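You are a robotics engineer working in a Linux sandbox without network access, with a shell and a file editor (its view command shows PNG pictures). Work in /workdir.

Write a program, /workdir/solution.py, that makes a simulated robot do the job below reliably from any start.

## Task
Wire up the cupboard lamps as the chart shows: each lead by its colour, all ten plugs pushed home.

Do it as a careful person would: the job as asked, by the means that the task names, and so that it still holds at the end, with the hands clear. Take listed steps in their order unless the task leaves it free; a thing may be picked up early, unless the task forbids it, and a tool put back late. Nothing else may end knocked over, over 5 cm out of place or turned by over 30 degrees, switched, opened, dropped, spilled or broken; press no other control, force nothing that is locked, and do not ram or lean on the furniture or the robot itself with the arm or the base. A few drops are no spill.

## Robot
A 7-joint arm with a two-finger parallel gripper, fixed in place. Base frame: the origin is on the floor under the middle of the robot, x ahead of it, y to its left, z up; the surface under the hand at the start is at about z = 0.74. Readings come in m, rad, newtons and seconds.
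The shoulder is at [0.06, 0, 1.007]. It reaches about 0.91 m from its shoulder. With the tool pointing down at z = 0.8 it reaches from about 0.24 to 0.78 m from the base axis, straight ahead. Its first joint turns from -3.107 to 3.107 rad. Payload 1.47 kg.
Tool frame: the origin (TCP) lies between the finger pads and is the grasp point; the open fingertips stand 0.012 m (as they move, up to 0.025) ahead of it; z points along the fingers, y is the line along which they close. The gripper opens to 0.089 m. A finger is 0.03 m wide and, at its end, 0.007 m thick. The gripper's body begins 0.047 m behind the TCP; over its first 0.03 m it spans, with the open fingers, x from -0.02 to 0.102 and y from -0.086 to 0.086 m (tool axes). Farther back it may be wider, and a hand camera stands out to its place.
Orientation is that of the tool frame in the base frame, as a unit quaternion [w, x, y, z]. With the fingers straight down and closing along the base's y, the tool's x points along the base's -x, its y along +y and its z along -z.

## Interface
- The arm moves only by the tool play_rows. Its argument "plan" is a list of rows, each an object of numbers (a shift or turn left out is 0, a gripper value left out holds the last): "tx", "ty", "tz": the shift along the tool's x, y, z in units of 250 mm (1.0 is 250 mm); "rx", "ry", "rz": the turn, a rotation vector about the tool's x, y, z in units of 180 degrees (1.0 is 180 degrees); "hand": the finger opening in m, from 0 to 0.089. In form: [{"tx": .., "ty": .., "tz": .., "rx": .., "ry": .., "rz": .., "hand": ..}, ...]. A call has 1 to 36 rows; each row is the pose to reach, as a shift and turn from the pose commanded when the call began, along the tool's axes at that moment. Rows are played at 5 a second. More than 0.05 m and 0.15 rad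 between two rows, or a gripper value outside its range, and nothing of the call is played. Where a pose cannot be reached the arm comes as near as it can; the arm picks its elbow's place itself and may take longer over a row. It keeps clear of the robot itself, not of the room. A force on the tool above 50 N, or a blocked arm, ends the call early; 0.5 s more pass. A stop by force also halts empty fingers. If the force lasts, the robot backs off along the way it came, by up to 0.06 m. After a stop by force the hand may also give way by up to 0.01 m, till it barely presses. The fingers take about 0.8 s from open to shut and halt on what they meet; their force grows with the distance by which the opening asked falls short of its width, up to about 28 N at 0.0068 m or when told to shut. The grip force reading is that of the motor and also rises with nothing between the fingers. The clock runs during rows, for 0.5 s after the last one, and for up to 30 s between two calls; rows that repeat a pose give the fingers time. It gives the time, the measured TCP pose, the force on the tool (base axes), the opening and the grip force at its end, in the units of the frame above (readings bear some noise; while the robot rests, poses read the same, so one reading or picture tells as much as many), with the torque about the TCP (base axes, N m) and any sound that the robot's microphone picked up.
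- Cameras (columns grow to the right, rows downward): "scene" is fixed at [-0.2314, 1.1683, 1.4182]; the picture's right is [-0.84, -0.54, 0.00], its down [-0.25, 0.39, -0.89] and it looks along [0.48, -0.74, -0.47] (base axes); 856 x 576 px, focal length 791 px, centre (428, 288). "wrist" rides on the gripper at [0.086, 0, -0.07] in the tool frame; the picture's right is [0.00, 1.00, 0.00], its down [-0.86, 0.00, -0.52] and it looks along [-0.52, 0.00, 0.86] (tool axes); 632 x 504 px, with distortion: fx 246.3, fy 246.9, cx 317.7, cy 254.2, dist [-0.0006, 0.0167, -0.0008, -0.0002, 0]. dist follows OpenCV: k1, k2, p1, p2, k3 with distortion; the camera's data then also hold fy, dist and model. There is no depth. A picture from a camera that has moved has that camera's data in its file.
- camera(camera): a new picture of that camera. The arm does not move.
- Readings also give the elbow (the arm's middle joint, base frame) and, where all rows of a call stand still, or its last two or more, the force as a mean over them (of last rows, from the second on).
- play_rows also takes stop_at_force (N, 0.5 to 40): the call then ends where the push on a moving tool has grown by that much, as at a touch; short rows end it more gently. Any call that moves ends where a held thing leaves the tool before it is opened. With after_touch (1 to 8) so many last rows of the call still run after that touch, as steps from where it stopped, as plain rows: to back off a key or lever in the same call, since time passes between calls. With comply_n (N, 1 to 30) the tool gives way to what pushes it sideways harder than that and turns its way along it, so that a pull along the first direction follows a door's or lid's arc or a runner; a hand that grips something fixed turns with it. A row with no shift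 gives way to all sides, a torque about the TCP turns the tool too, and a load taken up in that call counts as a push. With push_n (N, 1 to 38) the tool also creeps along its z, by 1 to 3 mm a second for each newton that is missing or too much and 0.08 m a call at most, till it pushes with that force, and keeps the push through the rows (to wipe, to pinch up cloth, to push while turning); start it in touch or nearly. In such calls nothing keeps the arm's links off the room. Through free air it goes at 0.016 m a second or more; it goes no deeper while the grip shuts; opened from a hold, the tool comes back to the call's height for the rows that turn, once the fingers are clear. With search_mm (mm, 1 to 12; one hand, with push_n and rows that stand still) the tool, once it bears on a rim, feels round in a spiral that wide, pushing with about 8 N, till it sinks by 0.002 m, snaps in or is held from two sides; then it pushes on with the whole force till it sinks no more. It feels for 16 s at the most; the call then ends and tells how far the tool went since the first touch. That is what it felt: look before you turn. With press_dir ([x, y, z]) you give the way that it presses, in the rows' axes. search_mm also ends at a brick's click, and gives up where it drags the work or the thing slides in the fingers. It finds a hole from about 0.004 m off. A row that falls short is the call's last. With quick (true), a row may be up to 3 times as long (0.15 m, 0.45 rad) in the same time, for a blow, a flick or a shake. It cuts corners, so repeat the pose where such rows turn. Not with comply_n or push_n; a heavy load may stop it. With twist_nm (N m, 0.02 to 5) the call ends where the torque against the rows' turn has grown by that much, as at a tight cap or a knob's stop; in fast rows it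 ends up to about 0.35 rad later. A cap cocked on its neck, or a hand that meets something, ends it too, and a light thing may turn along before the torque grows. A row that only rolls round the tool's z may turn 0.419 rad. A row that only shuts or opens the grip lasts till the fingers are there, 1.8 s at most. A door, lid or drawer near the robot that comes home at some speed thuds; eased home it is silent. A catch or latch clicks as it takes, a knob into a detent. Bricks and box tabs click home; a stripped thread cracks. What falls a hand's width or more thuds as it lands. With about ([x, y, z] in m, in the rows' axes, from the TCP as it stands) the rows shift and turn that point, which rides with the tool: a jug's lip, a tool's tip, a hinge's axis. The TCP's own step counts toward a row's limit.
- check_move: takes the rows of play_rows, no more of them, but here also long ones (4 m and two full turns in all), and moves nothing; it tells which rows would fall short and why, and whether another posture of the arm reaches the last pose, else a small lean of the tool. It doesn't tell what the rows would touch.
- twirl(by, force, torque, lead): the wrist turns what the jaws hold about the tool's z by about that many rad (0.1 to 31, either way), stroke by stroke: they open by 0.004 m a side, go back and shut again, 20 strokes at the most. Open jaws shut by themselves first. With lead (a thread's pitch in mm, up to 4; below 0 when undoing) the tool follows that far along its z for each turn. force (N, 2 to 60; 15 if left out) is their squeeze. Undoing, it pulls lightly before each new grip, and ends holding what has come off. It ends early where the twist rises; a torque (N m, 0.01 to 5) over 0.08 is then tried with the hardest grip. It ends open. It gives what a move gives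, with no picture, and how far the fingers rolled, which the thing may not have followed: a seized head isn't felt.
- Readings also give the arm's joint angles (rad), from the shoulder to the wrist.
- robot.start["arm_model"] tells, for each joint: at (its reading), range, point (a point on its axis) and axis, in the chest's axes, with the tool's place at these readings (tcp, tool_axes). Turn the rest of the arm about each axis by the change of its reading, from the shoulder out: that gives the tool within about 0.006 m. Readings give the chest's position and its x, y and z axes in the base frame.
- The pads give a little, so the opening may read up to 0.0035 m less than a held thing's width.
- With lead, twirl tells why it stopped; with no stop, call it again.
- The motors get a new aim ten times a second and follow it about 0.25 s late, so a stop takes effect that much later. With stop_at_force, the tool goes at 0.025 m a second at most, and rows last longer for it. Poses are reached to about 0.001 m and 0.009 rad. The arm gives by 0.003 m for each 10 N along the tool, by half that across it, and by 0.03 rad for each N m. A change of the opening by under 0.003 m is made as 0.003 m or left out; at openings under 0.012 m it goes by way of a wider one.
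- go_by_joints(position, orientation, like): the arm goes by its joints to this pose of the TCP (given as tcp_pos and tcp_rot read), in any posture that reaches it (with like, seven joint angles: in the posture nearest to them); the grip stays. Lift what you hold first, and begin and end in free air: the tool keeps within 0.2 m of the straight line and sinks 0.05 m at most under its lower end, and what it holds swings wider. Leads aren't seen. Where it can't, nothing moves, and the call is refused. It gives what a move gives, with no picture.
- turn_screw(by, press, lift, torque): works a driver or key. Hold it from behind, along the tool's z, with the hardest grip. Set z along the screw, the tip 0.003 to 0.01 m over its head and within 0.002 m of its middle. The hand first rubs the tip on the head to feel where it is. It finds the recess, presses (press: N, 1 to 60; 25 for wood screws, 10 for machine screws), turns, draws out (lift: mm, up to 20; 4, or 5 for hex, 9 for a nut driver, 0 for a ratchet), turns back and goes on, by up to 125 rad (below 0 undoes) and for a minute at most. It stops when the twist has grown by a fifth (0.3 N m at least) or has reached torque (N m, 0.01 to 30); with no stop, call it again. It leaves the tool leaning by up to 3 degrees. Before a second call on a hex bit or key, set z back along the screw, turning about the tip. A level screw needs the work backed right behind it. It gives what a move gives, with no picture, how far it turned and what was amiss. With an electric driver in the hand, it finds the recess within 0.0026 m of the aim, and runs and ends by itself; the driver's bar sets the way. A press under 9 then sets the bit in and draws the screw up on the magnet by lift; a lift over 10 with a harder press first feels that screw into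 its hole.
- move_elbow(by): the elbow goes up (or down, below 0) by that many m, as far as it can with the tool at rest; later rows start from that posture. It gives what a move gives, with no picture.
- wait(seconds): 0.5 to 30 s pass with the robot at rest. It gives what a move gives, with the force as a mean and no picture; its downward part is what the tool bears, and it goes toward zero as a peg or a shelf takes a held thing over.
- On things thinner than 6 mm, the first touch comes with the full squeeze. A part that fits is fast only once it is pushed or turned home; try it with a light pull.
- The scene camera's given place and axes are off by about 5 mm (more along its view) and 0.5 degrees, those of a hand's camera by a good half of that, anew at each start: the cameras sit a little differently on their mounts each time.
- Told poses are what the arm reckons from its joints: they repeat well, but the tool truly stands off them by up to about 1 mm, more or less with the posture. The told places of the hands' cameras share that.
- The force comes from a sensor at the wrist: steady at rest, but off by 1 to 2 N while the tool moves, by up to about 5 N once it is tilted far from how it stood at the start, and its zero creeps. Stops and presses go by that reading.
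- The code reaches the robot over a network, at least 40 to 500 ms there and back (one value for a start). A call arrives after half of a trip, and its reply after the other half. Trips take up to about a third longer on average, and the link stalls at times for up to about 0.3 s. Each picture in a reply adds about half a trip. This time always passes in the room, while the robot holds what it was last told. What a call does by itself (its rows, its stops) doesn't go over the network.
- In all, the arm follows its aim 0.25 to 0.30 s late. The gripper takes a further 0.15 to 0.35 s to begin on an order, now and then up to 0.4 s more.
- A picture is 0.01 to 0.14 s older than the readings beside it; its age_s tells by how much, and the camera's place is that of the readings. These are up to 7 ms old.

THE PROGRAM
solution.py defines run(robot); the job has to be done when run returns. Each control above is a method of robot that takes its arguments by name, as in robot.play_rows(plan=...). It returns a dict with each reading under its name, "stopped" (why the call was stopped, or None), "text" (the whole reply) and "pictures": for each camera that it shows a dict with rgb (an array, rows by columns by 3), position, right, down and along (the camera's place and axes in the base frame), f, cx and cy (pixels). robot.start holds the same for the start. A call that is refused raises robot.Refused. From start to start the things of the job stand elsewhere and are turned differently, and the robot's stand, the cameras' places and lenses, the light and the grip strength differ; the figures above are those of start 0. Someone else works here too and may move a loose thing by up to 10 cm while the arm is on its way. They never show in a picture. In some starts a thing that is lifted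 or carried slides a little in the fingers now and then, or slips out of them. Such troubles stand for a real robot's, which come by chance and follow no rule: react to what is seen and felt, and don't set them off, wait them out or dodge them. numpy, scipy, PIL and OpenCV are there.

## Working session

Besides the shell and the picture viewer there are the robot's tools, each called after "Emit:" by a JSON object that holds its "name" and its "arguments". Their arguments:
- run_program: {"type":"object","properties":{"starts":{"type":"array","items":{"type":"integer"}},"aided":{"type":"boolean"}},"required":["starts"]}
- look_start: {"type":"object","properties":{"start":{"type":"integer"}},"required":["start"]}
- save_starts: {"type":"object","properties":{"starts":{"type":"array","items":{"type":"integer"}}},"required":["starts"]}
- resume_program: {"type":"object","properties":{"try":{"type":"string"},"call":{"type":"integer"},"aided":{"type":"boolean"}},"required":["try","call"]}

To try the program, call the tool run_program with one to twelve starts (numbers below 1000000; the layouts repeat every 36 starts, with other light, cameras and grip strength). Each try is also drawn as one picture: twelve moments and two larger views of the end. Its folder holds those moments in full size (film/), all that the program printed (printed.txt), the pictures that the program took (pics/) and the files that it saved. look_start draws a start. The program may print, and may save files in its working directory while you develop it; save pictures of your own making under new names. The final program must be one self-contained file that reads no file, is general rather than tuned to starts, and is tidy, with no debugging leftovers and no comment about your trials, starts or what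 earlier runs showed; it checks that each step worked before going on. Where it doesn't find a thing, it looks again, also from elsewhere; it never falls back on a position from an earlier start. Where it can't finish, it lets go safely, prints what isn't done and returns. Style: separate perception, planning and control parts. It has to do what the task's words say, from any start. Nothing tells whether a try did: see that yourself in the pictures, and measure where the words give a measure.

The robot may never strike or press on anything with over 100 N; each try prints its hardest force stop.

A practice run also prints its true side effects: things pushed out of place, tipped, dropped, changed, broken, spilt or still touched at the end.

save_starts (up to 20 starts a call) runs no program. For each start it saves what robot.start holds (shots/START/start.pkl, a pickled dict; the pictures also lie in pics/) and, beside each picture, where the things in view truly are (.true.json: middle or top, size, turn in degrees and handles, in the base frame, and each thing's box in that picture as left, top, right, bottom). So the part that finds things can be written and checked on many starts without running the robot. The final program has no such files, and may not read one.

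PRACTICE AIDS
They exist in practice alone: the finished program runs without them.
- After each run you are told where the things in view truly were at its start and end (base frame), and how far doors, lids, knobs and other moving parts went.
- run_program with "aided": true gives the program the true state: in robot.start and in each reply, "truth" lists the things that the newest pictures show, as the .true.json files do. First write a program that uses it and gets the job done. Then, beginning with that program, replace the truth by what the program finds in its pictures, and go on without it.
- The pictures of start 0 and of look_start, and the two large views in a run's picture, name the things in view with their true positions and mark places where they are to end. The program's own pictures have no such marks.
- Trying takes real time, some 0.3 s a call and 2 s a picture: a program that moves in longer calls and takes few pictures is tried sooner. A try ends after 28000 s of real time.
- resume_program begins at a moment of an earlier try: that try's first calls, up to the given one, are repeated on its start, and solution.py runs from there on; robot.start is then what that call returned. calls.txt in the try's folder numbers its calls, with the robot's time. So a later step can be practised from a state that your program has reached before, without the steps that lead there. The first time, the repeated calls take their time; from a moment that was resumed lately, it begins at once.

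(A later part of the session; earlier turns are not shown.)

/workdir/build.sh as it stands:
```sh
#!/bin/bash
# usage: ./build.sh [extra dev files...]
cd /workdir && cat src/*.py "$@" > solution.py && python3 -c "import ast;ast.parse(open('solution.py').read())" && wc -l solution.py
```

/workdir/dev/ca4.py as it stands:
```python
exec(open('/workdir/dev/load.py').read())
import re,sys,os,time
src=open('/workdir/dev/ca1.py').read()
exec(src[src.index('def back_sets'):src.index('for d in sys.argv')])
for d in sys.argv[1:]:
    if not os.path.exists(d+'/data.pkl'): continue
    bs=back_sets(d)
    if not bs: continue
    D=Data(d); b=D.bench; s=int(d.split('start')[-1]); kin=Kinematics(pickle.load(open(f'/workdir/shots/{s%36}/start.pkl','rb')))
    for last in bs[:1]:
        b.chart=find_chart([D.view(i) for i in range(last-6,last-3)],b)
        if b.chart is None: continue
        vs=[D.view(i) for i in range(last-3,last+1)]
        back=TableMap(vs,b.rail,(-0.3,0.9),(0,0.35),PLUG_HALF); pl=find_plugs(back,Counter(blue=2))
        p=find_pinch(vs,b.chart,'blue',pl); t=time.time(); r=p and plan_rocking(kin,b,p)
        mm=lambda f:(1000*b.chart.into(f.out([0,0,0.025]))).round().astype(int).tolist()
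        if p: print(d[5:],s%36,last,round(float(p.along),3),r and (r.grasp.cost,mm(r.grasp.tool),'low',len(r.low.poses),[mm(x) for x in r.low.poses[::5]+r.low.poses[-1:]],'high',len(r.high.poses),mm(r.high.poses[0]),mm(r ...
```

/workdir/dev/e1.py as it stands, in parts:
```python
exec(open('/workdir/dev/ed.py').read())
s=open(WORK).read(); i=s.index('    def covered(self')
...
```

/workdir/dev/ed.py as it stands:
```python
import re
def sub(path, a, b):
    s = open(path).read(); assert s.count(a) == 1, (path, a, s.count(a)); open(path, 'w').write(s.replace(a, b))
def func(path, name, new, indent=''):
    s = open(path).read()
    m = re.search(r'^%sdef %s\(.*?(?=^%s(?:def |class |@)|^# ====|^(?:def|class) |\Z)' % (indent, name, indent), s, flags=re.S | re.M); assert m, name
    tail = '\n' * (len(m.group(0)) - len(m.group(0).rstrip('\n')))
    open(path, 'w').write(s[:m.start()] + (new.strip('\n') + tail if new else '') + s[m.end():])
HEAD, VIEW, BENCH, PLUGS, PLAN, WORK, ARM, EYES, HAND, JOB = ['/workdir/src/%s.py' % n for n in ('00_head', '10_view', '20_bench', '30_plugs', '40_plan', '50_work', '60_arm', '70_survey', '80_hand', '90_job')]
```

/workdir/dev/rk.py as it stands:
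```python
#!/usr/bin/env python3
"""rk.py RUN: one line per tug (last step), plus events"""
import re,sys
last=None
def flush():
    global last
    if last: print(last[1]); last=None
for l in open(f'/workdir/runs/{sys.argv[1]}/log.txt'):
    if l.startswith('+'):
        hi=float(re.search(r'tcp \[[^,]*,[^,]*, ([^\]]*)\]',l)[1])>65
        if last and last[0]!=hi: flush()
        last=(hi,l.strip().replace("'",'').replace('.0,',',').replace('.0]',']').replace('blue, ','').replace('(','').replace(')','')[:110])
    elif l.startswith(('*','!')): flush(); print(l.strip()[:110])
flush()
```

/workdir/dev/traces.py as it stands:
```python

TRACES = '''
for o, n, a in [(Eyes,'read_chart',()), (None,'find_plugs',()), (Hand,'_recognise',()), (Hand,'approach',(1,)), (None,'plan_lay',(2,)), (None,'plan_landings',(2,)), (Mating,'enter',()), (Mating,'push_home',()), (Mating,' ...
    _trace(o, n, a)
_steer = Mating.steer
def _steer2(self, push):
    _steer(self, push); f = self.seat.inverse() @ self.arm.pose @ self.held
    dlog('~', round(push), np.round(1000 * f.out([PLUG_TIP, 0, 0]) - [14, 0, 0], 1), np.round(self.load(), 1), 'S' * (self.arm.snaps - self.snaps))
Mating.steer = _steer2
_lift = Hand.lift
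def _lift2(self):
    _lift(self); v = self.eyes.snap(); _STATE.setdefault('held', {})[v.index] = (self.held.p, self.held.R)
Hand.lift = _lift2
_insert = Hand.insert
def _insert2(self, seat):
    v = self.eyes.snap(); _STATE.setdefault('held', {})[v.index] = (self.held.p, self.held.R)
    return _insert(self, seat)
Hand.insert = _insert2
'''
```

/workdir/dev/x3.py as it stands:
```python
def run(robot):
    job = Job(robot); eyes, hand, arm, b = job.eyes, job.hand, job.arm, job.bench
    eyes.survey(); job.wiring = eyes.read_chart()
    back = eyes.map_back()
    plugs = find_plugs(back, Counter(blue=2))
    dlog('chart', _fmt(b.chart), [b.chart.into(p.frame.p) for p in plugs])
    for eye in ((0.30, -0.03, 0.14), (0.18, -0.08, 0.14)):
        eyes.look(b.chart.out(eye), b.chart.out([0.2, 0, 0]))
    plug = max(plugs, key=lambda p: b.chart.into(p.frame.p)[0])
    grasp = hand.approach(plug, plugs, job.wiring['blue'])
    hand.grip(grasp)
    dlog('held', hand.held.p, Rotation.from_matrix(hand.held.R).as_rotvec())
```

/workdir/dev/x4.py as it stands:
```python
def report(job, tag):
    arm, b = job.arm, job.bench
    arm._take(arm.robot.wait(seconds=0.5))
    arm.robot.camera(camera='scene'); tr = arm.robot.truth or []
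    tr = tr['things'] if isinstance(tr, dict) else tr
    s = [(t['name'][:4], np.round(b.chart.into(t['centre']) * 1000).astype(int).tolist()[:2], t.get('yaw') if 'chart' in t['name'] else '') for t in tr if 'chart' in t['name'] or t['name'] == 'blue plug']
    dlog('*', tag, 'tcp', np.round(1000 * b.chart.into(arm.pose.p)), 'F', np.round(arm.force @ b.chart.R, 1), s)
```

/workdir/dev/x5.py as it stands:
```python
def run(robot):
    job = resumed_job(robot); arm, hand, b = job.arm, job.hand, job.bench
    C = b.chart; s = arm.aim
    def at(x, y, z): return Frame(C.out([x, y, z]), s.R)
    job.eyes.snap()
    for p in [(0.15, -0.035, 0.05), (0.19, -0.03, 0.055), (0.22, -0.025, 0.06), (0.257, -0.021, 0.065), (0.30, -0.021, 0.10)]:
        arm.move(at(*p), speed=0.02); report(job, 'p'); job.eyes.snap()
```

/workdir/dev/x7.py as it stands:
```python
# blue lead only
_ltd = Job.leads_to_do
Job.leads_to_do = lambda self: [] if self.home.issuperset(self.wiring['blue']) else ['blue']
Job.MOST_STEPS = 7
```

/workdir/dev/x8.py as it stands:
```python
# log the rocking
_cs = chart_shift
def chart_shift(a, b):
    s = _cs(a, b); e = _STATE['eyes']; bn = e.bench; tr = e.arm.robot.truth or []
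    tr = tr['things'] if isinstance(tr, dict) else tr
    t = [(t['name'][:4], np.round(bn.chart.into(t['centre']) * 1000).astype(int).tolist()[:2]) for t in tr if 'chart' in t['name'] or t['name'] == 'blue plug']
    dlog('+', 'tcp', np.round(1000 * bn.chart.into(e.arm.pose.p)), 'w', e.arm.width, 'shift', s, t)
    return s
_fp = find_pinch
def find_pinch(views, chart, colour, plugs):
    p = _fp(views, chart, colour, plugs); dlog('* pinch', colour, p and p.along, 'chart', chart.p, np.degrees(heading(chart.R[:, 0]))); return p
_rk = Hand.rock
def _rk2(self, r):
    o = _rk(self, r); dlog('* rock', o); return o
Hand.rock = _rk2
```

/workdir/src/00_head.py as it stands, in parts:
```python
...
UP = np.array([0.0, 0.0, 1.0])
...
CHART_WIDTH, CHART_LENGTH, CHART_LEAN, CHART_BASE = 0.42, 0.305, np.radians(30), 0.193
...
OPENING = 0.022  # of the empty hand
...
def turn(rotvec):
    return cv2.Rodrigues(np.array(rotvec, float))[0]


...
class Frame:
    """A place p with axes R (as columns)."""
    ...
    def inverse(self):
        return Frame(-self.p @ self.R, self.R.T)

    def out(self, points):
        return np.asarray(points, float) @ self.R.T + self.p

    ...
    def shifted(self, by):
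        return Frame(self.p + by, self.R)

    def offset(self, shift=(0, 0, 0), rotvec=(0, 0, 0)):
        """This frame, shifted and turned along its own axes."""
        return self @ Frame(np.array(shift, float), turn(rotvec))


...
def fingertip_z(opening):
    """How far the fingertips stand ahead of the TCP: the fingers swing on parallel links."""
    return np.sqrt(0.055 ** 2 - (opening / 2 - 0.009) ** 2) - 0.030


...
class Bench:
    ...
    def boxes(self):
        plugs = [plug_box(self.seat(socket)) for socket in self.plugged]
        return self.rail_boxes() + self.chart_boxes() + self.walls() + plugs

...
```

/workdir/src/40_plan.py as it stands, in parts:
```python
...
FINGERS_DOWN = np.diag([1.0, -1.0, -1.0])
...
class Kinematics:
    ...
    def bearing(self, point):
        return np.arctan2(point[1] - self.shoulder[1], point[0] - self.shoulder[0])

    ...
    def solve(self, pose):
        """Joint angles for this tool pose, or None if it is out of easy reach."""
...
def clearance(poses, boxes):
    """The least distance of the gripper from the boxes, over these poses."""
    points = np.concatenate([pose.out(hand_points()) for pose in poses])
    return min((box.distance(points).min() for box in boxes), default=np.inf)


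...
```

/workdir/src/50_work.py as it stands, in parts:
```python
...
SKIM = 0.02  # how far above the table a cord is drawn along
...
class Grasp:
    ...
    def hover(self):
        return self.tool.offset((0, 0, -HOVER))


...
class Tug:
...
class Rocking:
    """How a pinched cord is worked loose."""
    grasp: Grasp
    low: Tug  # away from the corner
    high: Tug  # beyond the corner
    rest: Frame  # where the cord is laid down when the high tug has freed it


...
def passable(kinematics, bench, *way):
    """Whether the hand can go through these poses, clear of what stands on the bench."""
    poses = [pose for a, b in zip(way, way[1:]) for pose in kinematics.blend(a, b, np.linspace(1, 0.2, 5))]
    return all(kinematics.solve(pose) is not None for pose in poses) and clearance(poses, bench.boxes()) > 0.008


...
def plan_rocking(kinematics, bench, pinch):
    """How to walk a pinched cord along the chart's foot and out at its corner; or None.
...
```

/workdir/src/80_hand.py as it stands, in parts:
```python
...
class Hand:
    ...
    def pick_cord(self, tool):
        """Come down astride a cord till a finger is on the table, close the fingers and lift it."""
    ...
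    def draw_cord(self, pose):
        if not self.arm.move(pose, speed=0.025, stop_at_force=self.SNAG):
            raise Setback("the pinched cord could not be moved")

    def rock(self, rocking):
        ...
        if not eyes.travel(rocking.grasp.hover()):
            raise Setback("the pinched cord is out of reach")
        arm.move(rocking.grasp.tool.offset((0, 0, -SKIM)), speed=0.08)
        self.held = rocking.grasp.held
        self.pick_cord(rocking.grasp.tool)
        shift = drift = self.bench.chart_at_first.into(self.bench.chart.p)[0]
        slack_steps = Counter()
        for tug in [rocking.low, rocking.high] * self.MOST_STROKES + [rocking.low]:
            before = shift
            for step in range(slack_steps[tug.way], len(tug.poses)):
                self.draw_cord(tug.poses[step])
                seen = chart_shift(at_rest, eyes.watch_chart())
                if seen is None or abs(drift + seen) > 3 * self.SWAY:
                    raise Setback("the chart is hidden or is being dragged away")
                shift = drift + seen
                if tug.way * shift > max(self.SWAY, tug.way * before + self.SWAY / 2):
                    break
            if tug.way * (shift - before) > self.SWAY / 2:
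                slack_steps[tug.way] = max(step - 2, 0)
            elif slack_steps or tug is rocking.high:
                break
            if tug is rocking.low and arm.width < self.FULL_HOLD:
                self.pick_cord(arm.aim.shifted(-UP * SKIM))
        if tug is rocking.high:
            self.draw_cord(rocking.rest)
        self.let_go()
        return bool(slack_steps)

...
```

```bash
cd /workdir; sed -n '/^def plan_rocking/,/^def plan_lay/p' dev/bak/src_0130/50_work.py; python3 dev/rk.py 039_start41 | head -30; echo; python3 dev/rk.py 033_start68 | head -50
```

```text
def plan_rocking(kinematics, bench, pinch):
    """How to walk a pinched cord along the chart's foot and out at its corner; or None.

    A steady pull only drags the chart. So the cord is taken close by, and tugged by turns up and beyond the corner
    and low and away from it.
    """
    chart, half, side, along = bench.chart, CHART_WIDTH / 2, np.sign(pinch.along), abs(pinch.along)
    tips = Frame(np.array([0, 0, fingertip_z(OPENING)]), FINGERS_DOWN)

    def leaning(frame, lean):
        """The tool pose with the fingertips at this frame, leaning away from the robot."""
        return Frame(frame.p, turn(-lean * turn(UP * kinematics.bearing(frame.p))[:, 1]) @ frame.R) @ tips.inverse()

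    def stroke(origin, lines):
        """Tool poses along the first of these lines of places that the hand can follow, coming from the origin."""
        for line, lean in product(lines, (0.0, 0.15, 0.3, 0.45, 0.6)):
            poses = [leaning(chart.offset((side * x, y, z), UP * np.pi * (side < 0)), lean) for x, y, z in line]
            if passable(kinematics, bench, origin, poses[0], poses[-1], origin):
                return poses
        return None

    ranges = [np.arange(0.0, most, 0.011) for most in (0.24, 0.2, 0.16, 0.12)]
    for aside, lean, spot in product((0.0, 0.006), (0.0, 0.12, 0.24), pinch.cord):
        grasp = Grasp(leaning(spot.shifted(UP * 0.009 * lean - chart.R[:, 1] * aside), lean), tips, lean)
        if kinematics.solve(grasp.tool) is None or clearance([grasp.tool], bench.boxes()) < 0.0:
            continue
        length = np.linalg.norm(spot.p - chart.out([pinch.along, 0, 0]))
        high = stroke(grasp.hover(), [[(along + 0.6 * length + step, -0.005, 0.8 * length - 0.01) for step in steps]
                                      for steps in ranges])
        low = high and stroke(high[0], [[(along - length - step, -0.033, 0.02) for step in steps] for steps in ranges[1:]])
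        beyond = low and stroke(high[-1], [[(half + 0.05, y, 0.012)] for y in (-0.03, -0.015, 0.0)])
        before = beyond and stroke(low[-1], [[(along - 0.9 * length, y, 0.012)] for y in (-0.055, -0.045, -0.033)])
        if before:
            return Rocking(grasp, (Tug(high, side, beyond[0]), Tug(low, -side, before[0])))
    return None


def plan_lay(kinematics, bench, colour, start, held, tail, landings):
* pinch blue 0.184 chart [0.8487, 0.2587, 0.74] -100.041
+ tcp [275, -8, 93] w 0.0012 shift 0.018 [[-13, -70], [329, 56], wiri, [24, 97]]
+ tcp [58, -42, 43] w 0.0007 shift -0.025 [[-138, -131], [259, 57], wiri, [-24, 92]]
+ tcp [320, -8, 92] w 0.0005 shift 0.0243 [[32, -67], [308, 106], wiri, [33, 100]]
! step  SETBACK the pinched cord could not be moved
* pinch blue 0.192 chart [0.848, 0.2242, 0.74] -98.041
! step  SETBACK the pinched cord is out of reach
* pinch blue 0.192 chart [0.8477, 0.2245, 0.74] -98.041
! step  SETBACK the pinched cord is out of reach
* pinch blue 0.192 chart [0.8478, 0.2245, 0.74] -98.041
! step  SETBACK the pinched cord is out of reach
* pinch blue 0.193 chart [0.8478, 0.2245, 0.74] -98.041
! step  SETBACK the pinched cord is out of reach
* pinch blue 0.192 chart [0.8476, 0.2244, 0.74] -98.041
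! step  SETBACK the pinched cord is out of reach
* pinch blue 0.192 chart [0.8477, 0.2243, 0.74] -98.041
! step  SETBACK the pinched cord is out of reach

* pinch blue 0.135 chart [0.6825, 0.3237, 0.74] -99.0135
+ tcp [192, -5, 92] w 0.0028 shift 0.0167 [[46, -27], [396, 88], wiri, [23, 99]]
+ tcp [22, -39, 44] w 0.0028 shift -0.0189 [[-140, -31], [369, 96], wiri, [-14, 89]]
+ tcp [214, -5, 92] w 0.0028 shift 0.0165 [[66, -7], [368, 81], wiri, [22, 97]]
+ tcp [21, -39, 44] w 0.0028 shift -0.0191 [[-140, -16], [367, 97], wiri, [-14, 92]]
+ tcp [226, -5, 91] w 0.0028 shift 0.0177 [[76, -12], [374, 85], wiri, [24, 98]]
+ tcp [22, -38, 44] w 0.0024 shift -0.0174 [[-141, -22], [365, 97], wiri, [-11, 94]]
+ tcp [247, -5, 93] w 0.0024 shift 0.0253 [[99, -11], [360, 86], wiri, [32, 99]]
+ tcp [22, -39, 44] w 0.0024 shift -0.0177 [[-140, -22], [363, 99], wiri, [-10, 95]]
+ tcp [258, -5, 91] w 0.0016 shift 0.0178 [[109, -18], [361, 86], wiri, [25, 101]]
+ tcp [11, -39, 44] w 0.0016 shift -0.0236 [[-151, -20], [356, 97], wiri, [-14, 99]]
+ tcp [291, -5, 92] w 0.0008 shift 0.0225 [[144, -21], [353, 87], wiri, [32, 104]]
+ tcp [11, -39, 44] w 0.0004 shift -0.0182 [[-151, -20], [355, 99], wiri, [-8, 100]]
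+ tcp [313, -4, 91] w 0.0004 shift 0.0161 [[166, -19], [352, 88], wiri, [26, 106]]
+ tcp [0, -39, 44] w 0.0004 shift -0.0229 [[-162, -16], [347, 95], wiri, [-11, 104]]
+ tcp [336, -4, 91] w 0.0004 shift 0.0192 [[188, -18], [345, 88], wiri, [31, 109]]
+ tcp [-0, -39, 44] w 0.0 shift -0.0189 [[-161, -10], [345, 101], wiri, [-5, 107]]
! step  SETBACK the pinched cord could not be moved
* pinch blue 0.201 chart [0.6971, 0.3436, 0.74] -105.5135
! step  SETBACK the pinched cord is out of reach
* pinch blue 0.189 chart [0.697, 0.3434, 0.74] -105.5135
! step  SETBACK the pinched cord is out of reach
* pinch blue 0.181 chart [0.6971, 0.3432, 0.74] -105.5135
! step  SETBACK the pinched cord is out of reach
* pinch blue 0.201 chart [0.6971, 0.3436, 0.74] -105.5135
! step  SETBACK the pinched cord is out of reach
* pinch blue 0.191 chart [0.6977, 0.3447, 0.74] -106.0135
! step  SETBACK the pinched cord is out of reach
```

```bash
cd /workdir; cp -r src dev/bak/src_0135; cat > /tmp/e.py <<'EOF'
exec(open('/workdir/dev/ed.py').read())
sub(WORK,'''    grasp: Grasp
    low: Tug  # away from the corner''','''    grasp: Grasp
    fresh: Frame  # where the fingers stand upright on the table to take a fresh hold
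    low: Tug  # away from the corner''')
func(WORK,'plan_rocking','''def plan_rocking(kinematics, bench, pinch):
    """How to walk a pinched cord along the chart's foot and out at its corner; or None.

    A steady pull only drags the chart. So the cord is taken close by, and tugged by turns low and away from the corner
    and up and beyond it.
    """
    chart, half, side, along = bench.chart, CHART_WIDTH / 2, np.sign(pinch.along), abs(pinch.along)
    tips = Frame(np.array([0, 0, fingertip_z(OPENING)]), FINGERS_DOWN)

    def leaning(frame, lean):
        """The tool pose with the fingertips at this frame, leaning away from the robot."""
        return Frame(frame.p, turn(-lean * turn(UP * kinematics.bearing(frame.p))[:, 1]) @ frame.R) @ tips.inverse()

    def place(x, y, z, pitch=0.0):
        return chart.offset((side * x, y, z), UP * np.pi * (side < 0)).offset(rotvec=(0, -pitch, 0))

    def has_room(pose):
        return kinematics.solve(pose) is not None and clearance([pose], bench.boxes()) > 0.0

    def stroke(origin, lines):
        """Tool poses along the first of these lines of places that the hand can follow, coming from the origin."""
        for line, lean in product(lines, (0.0, 0.15, 0.3, 0.45, 0.6)):
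            poses = [leaning(place(*point), lean) for point in line]
            if passable(kinematics, bench, origin, poses[0], poses[-1], origin):
                return poses
        return None

    ranges = [np.arange(0.0, most, 0.011) for most in (0.28, 0.22, 0.16, 0.12)]
    for aside, lean, spot in product((0.0, 0.006), (0.0, 0.12, 0.24), pinch.cord):
        grasp = Grasp(leaning(spot.shifted(UP * 0.009 * lean - chart.R[:, 1] * aside), lean), tips, lean)
        if not has_room(grasp.tool):
            continue
        length = np.linalg.norm(spot.p - chart.out([pinch.along, 0, 0]))
        slack = product(np.arange(length, 0.02, -0.005), np.arange(0.035, 0.1, 0.005))
        upright = (leaning(place(along - back, -out, 0), 0.0) for back, out in slack if np.hypot(back, out) < length)
        fresh = next(filter(has_room, upright), grasp.tool)
        low = stroke(grasp.hover(), [[(along - 0.9 * length - step, -0.035, SKIM) for step in steps] for steps in ranges[2:]])
        high = low and stroke(low[0], [[(along + 0.6 * length + 0.9 * step, -0.005, 0.8 * length - 0.01 + 0.4 * step, 0.5)
                                        for step in steps] for steps in ranges])
        rest = high and stroke(high[-1], [[(half + 0.05, y, 0.012)] for y in (-0.03, -0.015, 0.0)])
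        if rest:
            return Rocking(grasp, fresh, Tug(low, -side), Tug(high, side), rest[0])
    return None
''',0)
sub(HAND,'''            before = shift
            for step''','''            if arm.width < self.FULL_HOLD:
                self.draw_cord(rocking.fresh.offset((0, 0, -SKIM)))
                self.pick_cord(rocking.fresh)
            before = shift
            for step''')
sub(HAND,'''            if tug is rocking.low and arm.width < self.FULL_HOLD:
                self.pick_cord(arm.aim.shifted(-UP * SKIM))
''','')
EOF
python3 /tmp/e.py; ./build.sh; cat dev/load.py | head -20
sed -i "s/'low',len/'fresh',mm(r.fresh),'lean',np.round([np.arccos(-q.R[2,2]) for q in (r.low.poses[0],r.high.poses[0],r.rest)],2),'low',len/" dev/ca4.py; python3 dev/ca4.py runs/039_* runs/033_* runs/032_*
```

```text
2090 solution.py
import glob, pickle
exec(''.join(open(f).read() for f in sorted(glob.glob('/workdir/src/*.py'))))
np.set_printoptions(precision=4, suppress=True, linewidth=170)
class Data:
    def __init__(s, d):
        D = pickle.load(open(d + '/data.pkl', 'rb')); s.D = D; s.extra = D['extra']; s.mount = D['mount']
        s.bench = Bench(); s.bench.rail = D['rail'] and Frame(*D['rail']); s.bench.chart = D['chart'] and Frame(*D['chart']); s.bench.top = ((-0.304, D['top'][0][1]), (0.896, 0.35))
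    def view(s, i):
        v = s.D['views'][i]; p = dict(v['picture']); p['rgb'] = cv2.imdecode(p['rgb'], 1)
        w = View(p, Frame(*v['tool']), v['opening'], s.bench, s.mount); w.truth = v['truth']; w.index = i
        return w
def tile(ims, n, path='/workdir/v/a.png'):
    h = max(i.shape[0] for i in ims); w = max(i.shape[1] for i in ims)
    ims = [np.pad(i, ((0, h - i.shape[0]), (0, w - i.shape[1]), (0, 0))) for i in ims]
    ims += [ims[0] * 0] * (-len(ims) % n)
    cv2.imwrite(path, np.vstack([np.hstack(ims[i:i + n]) for i in range(0, len(ims), n)])[:, :, ::-1])Traceback (most recent call last):
  File "/tmp/e.py", line 6, in <module>
    func(WORK,'plan_rocking','''def plan_rocking(kinematics, bench, pinch):
    ~~~~^^^^^^^^^^^^^^^^^^^^^^^^^^^^^^^^^^^^^^^^^^^^^^^^^^^^^^^^^^^^^^^^^^^
        """How to walk a pinched cord along the chart's foot and out at its corner; or None.
        ^^^^^^^^^^^^^^^^^^^^^^^^^^^^^^^^^^^^^^^^^^^^^^^^^^^^^^^^^^^^^^^^^^^^^^^^^^^^^^^^^^^^
    ...<40 lines>...
        return None
        ^^^^^^^^^^^
    ''',0)
    ^^^^^^
  File "<string>", line 6, in func
AssertionError: plan_rocking
Traceback (most recent call last):
  File "/workdir/dev/ca4.py", line 15, in <module>
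    p=find_pinch(vs,b.chart,'blue',pl); t=time.time(); r=p and plan_rocking(kin,b,p)
                                                               ~~~~~~~~~~~~^^^^^^^^^
  File "<string>", line 1239, in plan_rocking
TypeError: Rocking.__init__() missing 1 required positional argument: 'rest'
```

```bash
cd /workdir; cat dev/ed.py; cp dev/bak/src_0135/* src/; sed -i "s/^''',0)$/''','')/" /tmp/e.py; python3 /tmp/e.py; ./build.sh;  python3 dev/ca4.py runs/039_* runs/033_* runs/032_*
```

```text
import re
def sub(path, a, b):
    s = open(path).read(); assert s.count(a) == 1, (path, a, s.count(a)); open(path, 'w').write(s.replace(a, b))
def func(path, name, new, indent=''):
    s = open(path).read()
    m = re.search(r'^%sdef %s\(.*?(?=^%s(?:def |class |@)|^# ====|^(?:def|class) |\Z)' % (indent, name, indent), s, flags=re.S | re.M); assert m, name
    tail = '\n' * (len(m.group(0)) - len(m.group(0).rstrip('\n')))
    open(path, 'w').write(s[:m.start()] + (new.strip('\n') + tail if new else '') + s[m.end():])
HEAD, VIEW, BENCH, PLUGS, PLAN, WORK, ARM, EYES, HAND, JOB = ['/workdir/src/%s.py' % n for n in ('00_head', '10_view', '20_bench', '30_plugs', '40_plan', '50_work', '60_arm', '70_survey', '80_hand', '90_job')]
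2091 solution.py
039_start104 32 20 0.135 (0.0, [45, -34, 0], 'fresh', [49, -35, 0], 'lean', array([0.15, 0.5 , 0.  ]), 'low', 15, [[48, -35, 20], [-7, -35, 20], [-62, -35, 20], [-106, -35, 20]], 'high', 26, [193, -5, 67], [440, -5, 177]) 0.1
039_start113 5 20 0.181 (0.24, [91, -37, 2], 'fresh', [114, -70, 0], 'lean', array([0.45, 0.52, 0.  ]), 'low', 11, [[93, -35, 20], [38, -35, 20], [-17, -35, 20], [-17, -35, 20]], 'high', 26, [239, -5, 68], [487, -5, 178]) 0.2
039_start41 5 20 0.184 (0.24, [94, -37, 2], 'fresh', [117, -70, 0], 'lean', array([0.45, 0.52, 0.  ]), 'low', 11, [[96, -35, 20], [41, -35, 20], [-14, -35, 20], [-14, -35, 20]], 'high', 26, [242, -5, 68], [490, -5, 178]) 0.2
039_start68 32 20 0.134 (0.0, [44, -33, 0], 'fresh', [48, -35, 0], 'lean', array([0.15, 0.5 , 0.  ]), 'low', 15, [[48, -35, 20], [-7, -35, 20], [-62, -35, 20], [-106, -35, 20]], 'high', 26, [192, -5, 67], [439, -5, 177]) 0.1
033_start41 5 20 0.184 (0.24, [94, -37, 2], 'fresh', [117, -70, 0], 'lean', array([0.45, 0.52, 0.  ]), 'low', 11, [[96, -35, 20], [41, -35, 20], [-14, -35, 20], [-14, -35, 20]], 'high', 26, [242, -5, 68], [490, -5, 178]) 0.2
033_start68 32 20 0.136 (0.0, [46, -33, 0], 'fresh', [50, -35, 0], 'lean', array([0.15, 0.5 , 0.  ]), 'low', 15, [[50, -35, 20], [-5, -35, 20], [-60, -35, 20], [-104, -35, 20]], 'high', 26, [194, -5, 67], [441, -5, 177]) 0.1
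033_start77 5 20 0.181 (0.24, [91, -38, 2], 'fresh', [113, -70, 0], 'lean', array([0.45, 0.52, 0.  ]), 'low', 11, [[93, -35, 20], [38, -35, 20], [-17, -35, 20], [-17, -35, 20]], 'high', 26, [240, -5, 68], [487, -5, 178]) 0.2
033_start96 24 20 -0.198 (0.0, [-108, -25, 0], 'fresh', [-115, -35, 0], 'lean', array([0.  , 0.96, 0.  ]), 'low', 15, [[-114, -35, 20], [-59, -35, 20], [-4, -35, 20], [40, -35, 20]], 'high', 26, [-254, -5, 65], [-502, -5, 175]) 0.1
032_start32 32 20 0.135 (0.0, [45, -33, 0], 'fresh', [49, -35, 0], 'lean', array([0.15, 0.5 , 0.  ]), 'low', 15, [[49, -35, 20], [-6, -35, 20], [-61, -35, 20], [-105, -35, 20]], 'high', 26, [193, -5, 67], [440, -5, 177]) 0.1
032_start41 5 20 0.184 (0.24, [94, -37, 2], 'fresh', [117, -70, 0], 'lean', array([0.45, 0.52, 0.  ]), 'low', 11, [[96, -35, 20], [41, -35, 20], [-14, -35, 20], [-14, -35, 20]], 'high', 26, [242, -5, 68], [490, -5, 178]) 0.2
032_start60 24 20 -0.2 (0.0, [-110, -25, 0], 'fresh', [-117, -35, 0], 'lean', array([0.  , 0.96, 0.  ]), 'low', 15, [[-116, -35, 20], [-61, -35, 20], [-6, -35, 20], [38, -35, 20]], 'high', 26, [-256, -5, 65], [-504, -5, 175]) 0.1
```

```bash
cd /workdir; ./build.sh dev/traces.py dev/x7.py dev/x8.py dev/hook.py
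```

```text
2193 solution.py
```

Emit:
{"name": "run_program", "arguments": {"starts": [68,41,60], "aided": true}}

```text
start 68: the program ran to its end; ended at 1735 s after 897 calls; force stops 0; side effects: none; picture: runs/040_start68/film.png
truly, at the start (base frame, m): black lead middle [0.407, 0.352, 0.743]; black plug middle [0.407, 0.454, 0.746], turned -89.0 degrees; black plug middle [0.406, 0.251, 0.746], turned -89.0 degrees; grey lead middle [0.365, 0.516, 0.743]; grey plug middle [0.415, 0.605, 0.746], turned -120.0 degrees; grey plug middle [0.315, 0.428, 0.746], turned -122.0 degrees; red lead middle [0.442, -0.012, 0.743]; red plug middle [0.441, 0.1, 0.746], turned -95.0 degrees; red plug middle [0.442, -0.124, 0.746], turned -91.0 degrees; yellow lead middle [0.377, 0.027, 0.743]; yellow plug middle [0.361, 0.214, 0.746], turned -170.0 degrees; yellow plug middle [0.392, -0.159, 0.746], turned -155.0 degrees; blue lead middle [0.67, 0.177, 0.744]; blue plug middle [0.62, 0.443, 0.746], turned 65.0 degrees; blue plug middle [0.716, -0.089, 0.746], turned 124.0 degrees
truly, at the end (base frame, m): black lead middle [0.407, 0.352, 0.743]; black plug middle [0.407, 0.454, 0.746], turned -89.0 degrees; black plug middle [0.406, 0.251, 0.746], turned -89.0 degrees; grey lead middle [0.365, 0.516, 0.743]; grey plug middle [0.415, 0.605, 0.746], turned -120.0 degrees; grey plug middle [0.315, 0.428, 0.746], turned -122.0 degrees; red lead middle [0.442, -0.012, 0.743]; red plug middle [0.441, 0.1, 0.746], turned -95.0 degrees; red plug middle [0.442, -0.124, 0.746], turned -91.0 degrees; yellow lead middle [0.377, 0.027, 0.743]; yellow plug middle [0.361, 0.214, 0.746], turned -170.0 degrees; yellow plug middle [0.392, -0.159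, 0.746], turned -155.0 degrees; blue lead middle [0.613, 0.143, 0.775]; blue plug middle [0.655, 0.349, 0.746], turned 152.0 degrees; wiring chart middle [0.733, 0.23, 0.873], turned -104.0 degrees
Setback with blue: the fingers did not close on the cord.
Setback with blue: the fingers met something above the cord.
Setback with blue: the fingers met something above the cord.
Setback with blue: the chart is hidden or is being dragged away.
Setback with blue: the pinched cord is out of reach.
Setback with blue: the pinched cord is out of reach.
Not done: no plug is home in power unit OUT, dimmer IN, dimmer OUT, splitter IN, splitter A, splitter B, splitter C, sink lamp, rack lamp, coffee lamp.

start 41: the program ran to its end; ended at 394 s after 230 calls; force stops 0; side effects: none; picture: runs/040_start41/film.png
truly, at the start (base frame, m): black lead middle [0.579, 0.491, 0.743]; black plug middle [0.571, 0.592, 0.746], turned -84.0 degrees; black plug middle [0.588, 0.39, 0.746], turned -84.0 degrees; grey lead middle [0.475, 0.367, 0.743]; grey plug middle [0.507, 0.464, 0.746], turned -109.0 degrees; grey plug middle [0.442, 0.271, 0.746], turned -111.0 degrees; red lead middle [0.53, 0.153, 0.743]; red plug middle [0.528, 0.265, 0.746], turned -95.0 degrees; red plug middle [0.531, 0.041, 0.746], turned -90.0 degrees; yellow lead middle [0.505, 0.156, 0.743]; yellow plug middle [0.505, 0.342, 0.746], turned -174.0 degrees; yellow plug middle [0.506, -0.031, 0.746], turned -160.0 degrees; blue lead middle [0.795, 0.208, 0.743]; blue plug middle [0.757, 0.477, 0.746], turned -119.0 degrees; blue plug middle [0.836, -0.058, 0.746], turned -67.0 degrees
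truly, at the end (base frame, m): black lead middle [0.579, 0.491, 0.743]; black plug middle [0.571, 0.592, 0.746], turned -84.0 degrees; black plug middle [0.588, 0.39, 0.746], turned -84.0 degrees; grey lead middle [0.475, 0.367, 0.743]; grey plug middle [0.507, 0.464, 0.746], turned -109.0 degrees; grey plug middle [0.442, 0.271, 0.746], turned -111.0 degrees; red lead middle [0.53, 0.153, 0.743]; red plug middle [0.528, 0.265, 0.746], turned -95.0 degrees; red plug middle [0.531, 0.041, 0.746], turned -90.0 degrees; yellow lead middle [0.505, 0.156, 0.743]; yellow plug middle [0.505, 0.342, 0.746], turned -174.0 degrees; yellow plug middle [0.506, -0.031, 0.746], turned -160.0 degrees; blue lead middle [0.779, 0.209, 0.744]; blue plug middle [0.756, 0.461, 0.746], turned -80.0 degrees; blue plug middle [0.842, -0.025, 0.747], turned -79.0 degrees; wiring chart middle [0.941, 0.263, 0.873], turned -105.0 degrees
Setback with blue: the fingers did not close on the cord.
Setback with blue: the fingers did not close on the cord.
Setback with blue: the pinched cord is out of reach.
Setback with blue: the pinched cord is out of reach.
Setback with blue: the pinched cord is out of reach.
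Setback with blue: the pinched cord is out of reach.
Setback with blue: the pinched cord is out of reach.
Not done: no plug is home in power unit OUT, dimmer IN, dimmer OUT, splitter IN, splitter A, splitter B, splitter C, sink lamp, rack lamp, coffee lamp.

start 60: the program ran to its end; ended at 457 s after 268 calls; force stops 0; side effects: none; picture: runs/040_start60/film.png
truly, at the start (base frame, m): black lead middle [0.428, 0.48, 0.743]; black plug middle [0.42, 0.582, 0.746], turned -84.0 degrees; black plug middle [0.437, 0.379, 0.746], turned -84.0 degrees; grey lead middle [0.33, 0.431, 0.743]; grey plug middle [0.354, 0.53, 0.746], turned -104.0 degrees; grey plug middle [0.307, 0.332, 0.746], turned -106.0 degrees; red lead middle [0.391, 0.211, 0.743]; red plug middle [0.384, 0.322, 0.746], turned -170.0 degrees; red plug middle [0.396, 0.099, 0.746], turned 176.0 degrees; yellow lead middle [0.411, 0.072, 0.743]; yellow plug middle [0.409, 0.258, 0.746], turned -170.0 degrees; yellow plug middle [0.405, -0.115, 0.746], turned -175.0 degrees; blue lead middle [0.626, 0.202, 0.743]; blue plug middle [0.684, 0.462, 0.747], turned -122.0 degrees; blue plug middle [0.596, -0.067, 0.746], turned 73.0 degrees; wiring chart middle [0.763, 0.212, 0.873], turned -85.0 degrees
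truly, at the end (base frame, m): black lead middle [0.428, 0.48, 0.743]; black plug middle [0.42, 0.582, 0.746], turned -84.0 degrees; black plug middle [0.437, 0.379, 0.746], turned -84.0 degrees; grey lead middle [0.33, 0.431, 0.743]; grey plug middle [0.354, 0.53, 0.746], turned -104.0 degrees; grey plug middle [0.307, 0.332, 0.746], turned -106.0 degrees; red lead middle [0.391, 0.211, 0.743]; red plug middle [0.384, 0.322, 0.746], turned -170.0 degrees; red plug middle [0.396, 0.099, 0.746], turned 176.0 degrees; yellow lead middle [0.411, 0.072, 0.743]; yellow plug middle [0.409, 0.258, 0.746], turned -170.0 degrees; yellow plug middle [0.405, -0.115, 0.746], turned -175.0 degrees; blue lead middle [0.657, 0.501, 0.745]; blue plug middle [0.609, 0.623, 0.746], turned -2.0 degrees; blue plug middle [0.624, 0.39, 0.746], turned 120.0 degrees; basket divider middle [0.585, 0.934, 0.809], turned -90.0 degrees
Setback with blue: no plug that can be taken is in sight.
Setback with blue: no plug that can be taken is in sight.
Setback with blue: no plug that can be taken is in sight.
Setback with blue: no plug that can be taken is in sight.
Setback with blue: no plug that can be taken is in sight.
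Setback with blue: no plug that can be taken is in sight.
Not done: no plug is home in power unit OUT, dimmer IN, dimmer OUT, splitter IN, splitter A, splitter B, splitter C, sink lamp, rack lamp, coffee lamp.
```

```bash
cd /workdir; python3 dev/rk.py 040_start68 | cut -c1-100; echo; python3 dev/rk.py 040_start41| cut -c1-100; echo;  python3 dev/rk.py 040_start60| cut -c1-100
```

```text
* pinch blue 0.136 chart [0.6823, 0.325, 0.74] -99.0011
+ tcp [30, -38, 45] w 0.0024 shift -0.0153 [[-124, -75], [383, 94], wiri, [-9, 91]]
+ tcp [192, -5, 93] w 0.0024 shift 0.0354 [[58, -16], [383, 81], wiri, [41, 97]]
+ tcp [19, -38, 44] w 0.002 shift -0.0207 [[-140, -12], [365, 92], wiri, [-16, 85]]
+ tcp [201, -5, 97] w 0.002 shift 0.0301 [[70, -13], [372, 80], wiri, [36, 98]]
+ tcp [19, -38, 45] w 0.002 shift -0.0209 [[-139, -12], [366, 93], wiri, [-14, 90]]
+ tcp [221, -5, 106] w 0.002 shift 0.0315 [[94, -11], [369, 81], wiri, [38, 99]]
+ tcp [8, -38, 44] w 0.0016 shift -0.0254 [[-149, -9], [355, 93], wiri, [-17, 91]]
+ tcp [251, -5, 120] w 0.0008 shift 0.02 [[130, -24], [360, 100], wiri, [29, 102]]
! step  SETBACK the fingers did not close on the cord
* pinch blue 0.156 chart [0.683, 0.3157, 0.74] -99.5011
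! step  SETBACK the fingers met something above the cord
* pinch blue 0.156 chart [0.6833, 0.3159, 0.74] -99.5011
! step  SETBACK the fingers met something above the cord
* pinch blue 0.157 chart [0.6839, 0.3148, 0.74] -99.0011
+ tcp [20, -38, 45] w 0.0028 shift -0.034 [[-161, -11], [327, 110], wiri, [-29, 90]]
+ tcp [201, -6, 87] w 0.0028 shift 0.0205 [[44, -15], [349, 103], wiri, [25, 97]]
+ tcp [20, -38, 44] w 0.0028 shift -0.0269 [[-161, -9], [320, 111], wiri, [-23, 81]]
+ tcp [210, -4, 91] w 0.0028 shift 0.0106 [[55, -10], [335, 108], wiri, [17, 100]]
+ tcp [9, -38, 45] w 0.0028 shift -0.0309 [[-169, 3], [317, 114], wiri, [-23, 94]]
+ tcp [231, -5, 100] w 0.0028 shift 0.016 [[78, -7], [337, 115], wiri, [24, 103]]
+ tcp [9, -38, 45] w 0.0028 shift -0.0295 [[-168, 7], [312, 117], wiri, [-20, 97]]
+ tcp [240, -5, 104] w 0.0028 shift 0.0122 [[88, -6], [351, 128], wiri, [21, 104]]
+ tcp [-2, -38, 44] w 0.0028 shift -0.0323 [[-180, 7], [297, 110], wiri, [-23, 90]]
+ tcp [250, -5, 108] w 0.0028 shift 0.0148 [[99, -7], [328, 126], wiri, [24, 104]]
+ tcp [-1, -39, 45] w 0.0028 shift -0.0292 [[-177, 12], [295, 120], wiri, [-17, 101]]
+ tcp [260, -5, 113] w 0.0028 shift 0.0118 [[111, -7], [320, 138], wiri, [22, 107]]
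+ tcp [-1, -38, 44] w 0.0028 shift -0.0266 [[-175, 17], [289, 128], wiri, [-13, 104]]
+ tcp [270, -5, 117] w 0.0028 shift 0.0111 [[122, -4], [311, 146], wiri, [23, 110]]
+ tcp [-12, -38, 44] w 0.0028 shift -0.0323 [[-184, 23], [277, 123], wiri, [-16, 108]]
+ tcp [280, -5, 122] w 0.0028 shift 0.0082 [[134, -4], [302, 149], wiri, [22, 114]]
+ tcp [-13, -38, 44] w 0.0028 shift -0.0313 [[-183, 27], [273, 124], wiri, [-14, 110]]
+ tcp [300, -5, 130] w 0.0028 shift 0.0168 [[158, -3], [297, 165], wiri, [33, 117]]
+ tcp [-12, -38, 45] w 0.0028 shift -0.026 [[-182, 29], [266, 126], wiri, [-8, 112]]
+ tcp [310, -5, 135] w 0.0028 shift 0.0156 [[170, -3], [289, 161], wiri, [32, 118]]
+ tcp [-23, -38, 45] w 0.0028 shift -0.0294 [[-192, 29], [258, 114], wiri, [-12, 110]]
+ tcp [320, -5, 140] w 0.0028 shift 0.0091 [[185, -11], [272, 150], wiri, [25, 116]]
+ tcp [-24, -37, 45] w 0.0028 shift -0.0264 [[-192, 30], [252, 116], wiri, [-9, 112]]
+ tcp [329, -5, 144] w 0.0028 shift 0.0072 [[198, -9], [261, 150], wiri, [24, 118]]
+ tcp [-35, -38, 44] w 0.0028 shift -0.0303 [[-203, 30], [241, 107], wiri, [-14, 110]]
+ tcp [349, -4, 153] w 0.0028 shift 0.0156 [[222, -9], [253, 155], wiri, [33, 119]]
+ tcp [-45, -38, 45] w 0.0028 shift -0.0318 [[-213, 31], [202, 101], wiri, [-17, 103]]
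+ tcp [339, -5, 148] w 0.0028 shift 0.0083 [[210, -20], [242, 141], wiri, [22, 113]]
+ tcp [-35, -38, 45] w 0.0028 shift -0.0272 [[-203, 29], [204, 111], wiri, [-12, 106]]
+ tcp [340, -5, 148] w 0.0028 shift 0.0094 [[210, -18], [242, 143], wiri, [23, 113]]
+ tcp [-45, -38, 44] w 0.0028 shift -0.0322 [[-214, 31], [201, 105], wiri, [-17, 105]]
+ tcp [339, -5, 148] w 0.0028 shift 0.0078 [[210, -20], [243, 138], wiri, [21, 113]]
+ tcp [-46, -38, 45] w 0.0028 shift -0.0326 [[-214, 31], [194, 107], wiri, [-18, 106]]
+ tcp [339, -5, 148] w 0.0028 shift 0.0076 [[210, -18], [242, 140], wiri, [21, 114]]
+ tcp [-45, -38, 44] w 0.0028 shift -0.0318 [[-215, 30], [198, 107], wiri, [-17, 106]]
+ tcp [350, -5, 153] w 0.0028 shift 0.0188 [[223, -15], [252, 143], wiri, [33, 113]]
+ tcp [-46, -37, 45] w 0.0028 shift -0.0286 [[-216, 28], [203, 105], wiri, [-15, 104]]
+ tcp [339, -4, 148] w 0.0028 shift 0.0091 [[210, -17], [242, 136], wiri, [22, 111]]
+ tcp [-45, -38, 45] w 0.0028 shift -0.03 [[-216, 28], [200, 106], wiri, [-16, 105]]
+ tcp [340, -5, 148] w 0.0028 shift 0.0074 [[210, -18], [240, 136], wiri, [21, 112]]
+ tcp [-45, -37, 45] w 0.0028 shift -0.0275 [[-216, 28], [200, 108], wiri, [-13, 105]]
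+ tcp [349, -5, 153] w 0.0028 shift 0.0184 [[223, -15], [251, 137], wiri, [31, 111]]
+ tcp [-56, -38, 44] w 0.0028 shift -0.03 [[-225, 27], [199, 96], wiri, [-16, 102]]
+ tcp [340, -4, 148] w 0.0028 shift 0.0073 [[209, -18], [240, 129], wiri, [19, 109]]
+ tcp [-56, -38, 44] w 0.0028 shift -0.0299 [[-225, 27], [198, 101], wiri, [-17, 104]]
+ tcp [339, -5, 148] w 0.0028 shift 0.0071 [[210, -19], [239, 130], wiri, [19, 109]]
+ tcp [-57, -38, 44] w 0.0028 shift -0.0314 [[-227, 27], [198, 100], wiri, [-18, 102]]
+ tcp [349, -5, 152] w 0.0028 shift 0.0162 [[223, -17], [249, 131], wiri, [28, 109]]
+ tcp [-56, -38, 44] w 0.0028 shift -0.0278 [[-227, 25], [197, 100], wiri, [-15, 101]]
* rock True
* pinch blue 0.205 chart [0.6965, 0.352, 0.74] -108.0011
+ tcp [103, -38, 45] w 0.002 shift -0.0114 [[-182, -5], [217, 106], wiri, [-5, 89]]
+ tcp [247, -5, 85] w 0.002 shift 0.052 [[-28, -22], [273, 117], wiri, [54, 83]]
+ tcp [115, -38, 44] w 0.002 shift 0.0102 [[-145, -21], [245, 77], wiri, [14, 74]]
+ tcp [257, -5, 89] w 0.002 shift 0.0549 [[-17, -20], [280, 109], wiri, [58, 87]]
+ tcp [103, -38, 45] w 0.002 shift 0.0129 [[-159, -19], [240, 70], wiri, [18, 76]]
+ tcp [257, -5, 89] w 0.002 shift 0.0489 [[-18, -18], [276, 100], wiri, [55, 91]]
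+ tcp [82, -38, 45] w 0.002 shift 0.0119 [[-175, -16], [235, 56], wiri, [18, 78]]
+ tcp [277, -5, 99] w 0.002 shift 0.0622 [[6, -14], [292, 86], wiri, [69, 92]]
+ tcp [60, -38, 44] w 0.002 shift 0.0128 [[-194, -11], [237, 34], wiri, [20, 77]]
+ tcp [287, -5, 103] w 0.002 shift 0.0577 [[16, -12], [291, 68], wiri, [65, 96]]
+ tcp [37, -37, 44] w 0.002 shift 0.0114 [[-203, -2], [234, 20], wiri, [20, 82]]
+ tcp [287, -5, 102] w 0.002 shift 0.0483 [[16, -9], [282, 46], wiri, [56, 97]]
+ tcp [27, -38, 44] w 0.002 shift 0.011 [[-205, -2], [230, 11], wiri, [19, 84]]
+ tcp [297, -4, 107] w 0.002 shift 0.0556 [[28, -9], [258, 57], wiri, [63, 95]]
+ tcp [16, -38, 45] w 0.002 shift 0.0118 [[-209, 4], [204, 13], wiri, [19, 79]]
+ tcp [297, -5, 107] w 0.002 shift 0.0504 [[30, -10], [219, 48], wiri, [58, 94]]
+ tcp [5, -38, 44] w 0.002 shift 0.0137 [[-211, 2], [196, 16], wiri, [21, 83]]
+ tcp [307, -5, 111] w 0.002 shift 0.0558 [[39, -11], [211, 41], wiri, [62, 93]]
+ tcp [-7, -38, 44] w 0.002 shift 0.0137 [[-221, 5], [194, 6], wiri, [20, 83]]
+ tcp [307, -5, 111] w 0.002 shift 0.0512 [[41, -12], [215, 37], wiri, [58, 93]]
+ tcp [-17, -38, 44] w 0.002 shift 0.013 [[-222, 3], [183, 3], wiri, [19, 84]]
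+ tcp [307, -5, 111] w 0.002 shift 0.0489 [[43, -12], [202, 27], wiri, [55, 92]]
+ tcp [-28, -38, 45] w 0.002 shift 0.0121 [[-238, 14], [178, -3], wiri, [16, 84]]
+ tcp [287, -4, 103] w 0.002 shift 0.104 [[16, -39], [279, 13], wiri, [105, 72]]
! step  SETBACK the chart is hidden or is being dragged away
* pinch blue 0.157 chart [0.6394, 0.2578, 0.74] -104.0011
! step  SETBACK the pinched cord is out of reach
* pinch blue 0.158 chart [0.6394, 0.2581, 0.74] -104.0011
! step  SETBACK the pinched cord is out of reach

* pinch blue 0.185 chart [0.8486, 0.2598, 0.74] -100.0341
+ tcp [69, -45, 42] w 0.0005 shift -0.02 [[-212, -139], [283, 42], wiri, [-19, 90]]
! step  SETBACK the fingers did not close on the cord
* pinch blue 0.189 chart [0.8498, 0.2935, 0.74] -105.5341
! step  SETBACK the fingers did not close on the cord
* pinch blue 0.19 chart [0.8499, 0.2935, 0.74] -105.5341
! step  SETBACK the pinched cord is out of reach
* pinch blue 0.19 chart [0.8498, 0.2934, 0.74] -105.5341
! step  SETBACK the pinched cord is out of reach
* pinch blue 0.19 chart [0.85, 0.2934, 0.74] -105.5341
! step  SETBACK the pinched cord is out of reach
* pinch blue 0.19 chart [0.85, 0.2935, 0.74] -105.5341
! step  SETBACK the pinched cord is out of reach
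* pinch blue 0.19 chart [0.8498, 0.2936, 0.74] -105.5341
! step  SETBACK the pinched cord is out of reach

* pinch blue -0.2 chart [0.6667, 0.2029, 0.74] -84.5655
+ tcp [-39, -35, 45] w 0.0026 shift 0.0215 [[-202, -22], wiri, [16, 92]]
+ tcp [-483, -12, 188] w 0.0013 shift 0.0183 [[-538, -11]]
* rock True
* pinch blue None chart [0.665, 0.1811, 0.74] -81.5655
! step  SETBACK no plug that can be taken is in sight
* pinch blue None chart [0.665, 0.181, 0.74] -81.5655
! step  SETBACK no plug that can be taken is in sight
* pinch blue None chart [0.665, 0.1811, 0.74] -81.5655
! step  SETBACK no plug that can be taken is in sight
* pinch blue None chart [0.6651, 0.1811, 0.74] -81.5655
! step  SETBACK no plug that can be taken is in sight
* pinch blue None chart [0.6651, 0.1812, 0.74] -81.5655
! step  SETBACK no plug that can be taken is in sight
* pinch blue None chart [0.665, 0.1813, 0.74] -81.5655
! step  SETBACK no plug that can be taken is in sight
```

```bash
cd /workdir; ls runs/040_start68 runs/040_start68/film; ls runs/040_start68/pics | wc -l; ls runs/040_start68/pics | head -5; du -sh runs; df -h /workdir | tail -1; cat dev/x1.py dev/x2.py dev/x3.py dev/x4.py dev/x5.py dev/x6.py | grep -E "^#" 
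```

```text
runs/040_start68:
calls.txt
data.pkl
film
film.png
log.txt
pics
printed.txt
solution.py

runs/040_start68/film:
00_0s.png
01_1348s.png
02_1402s.png
03_1462s.png
04_1495s.png
05_1544s.png
06_1561s.png
07_1583s.png
08_1614s.png
09_1636s.png
10_1654s.png
11_1735s.png
744
000_scene.json
000_scene.png
000_wrist.json
000_wrist.png
003_wrist.json
7.8G	runs
/dev/vda        252G  9.8G   72G  12% /
```

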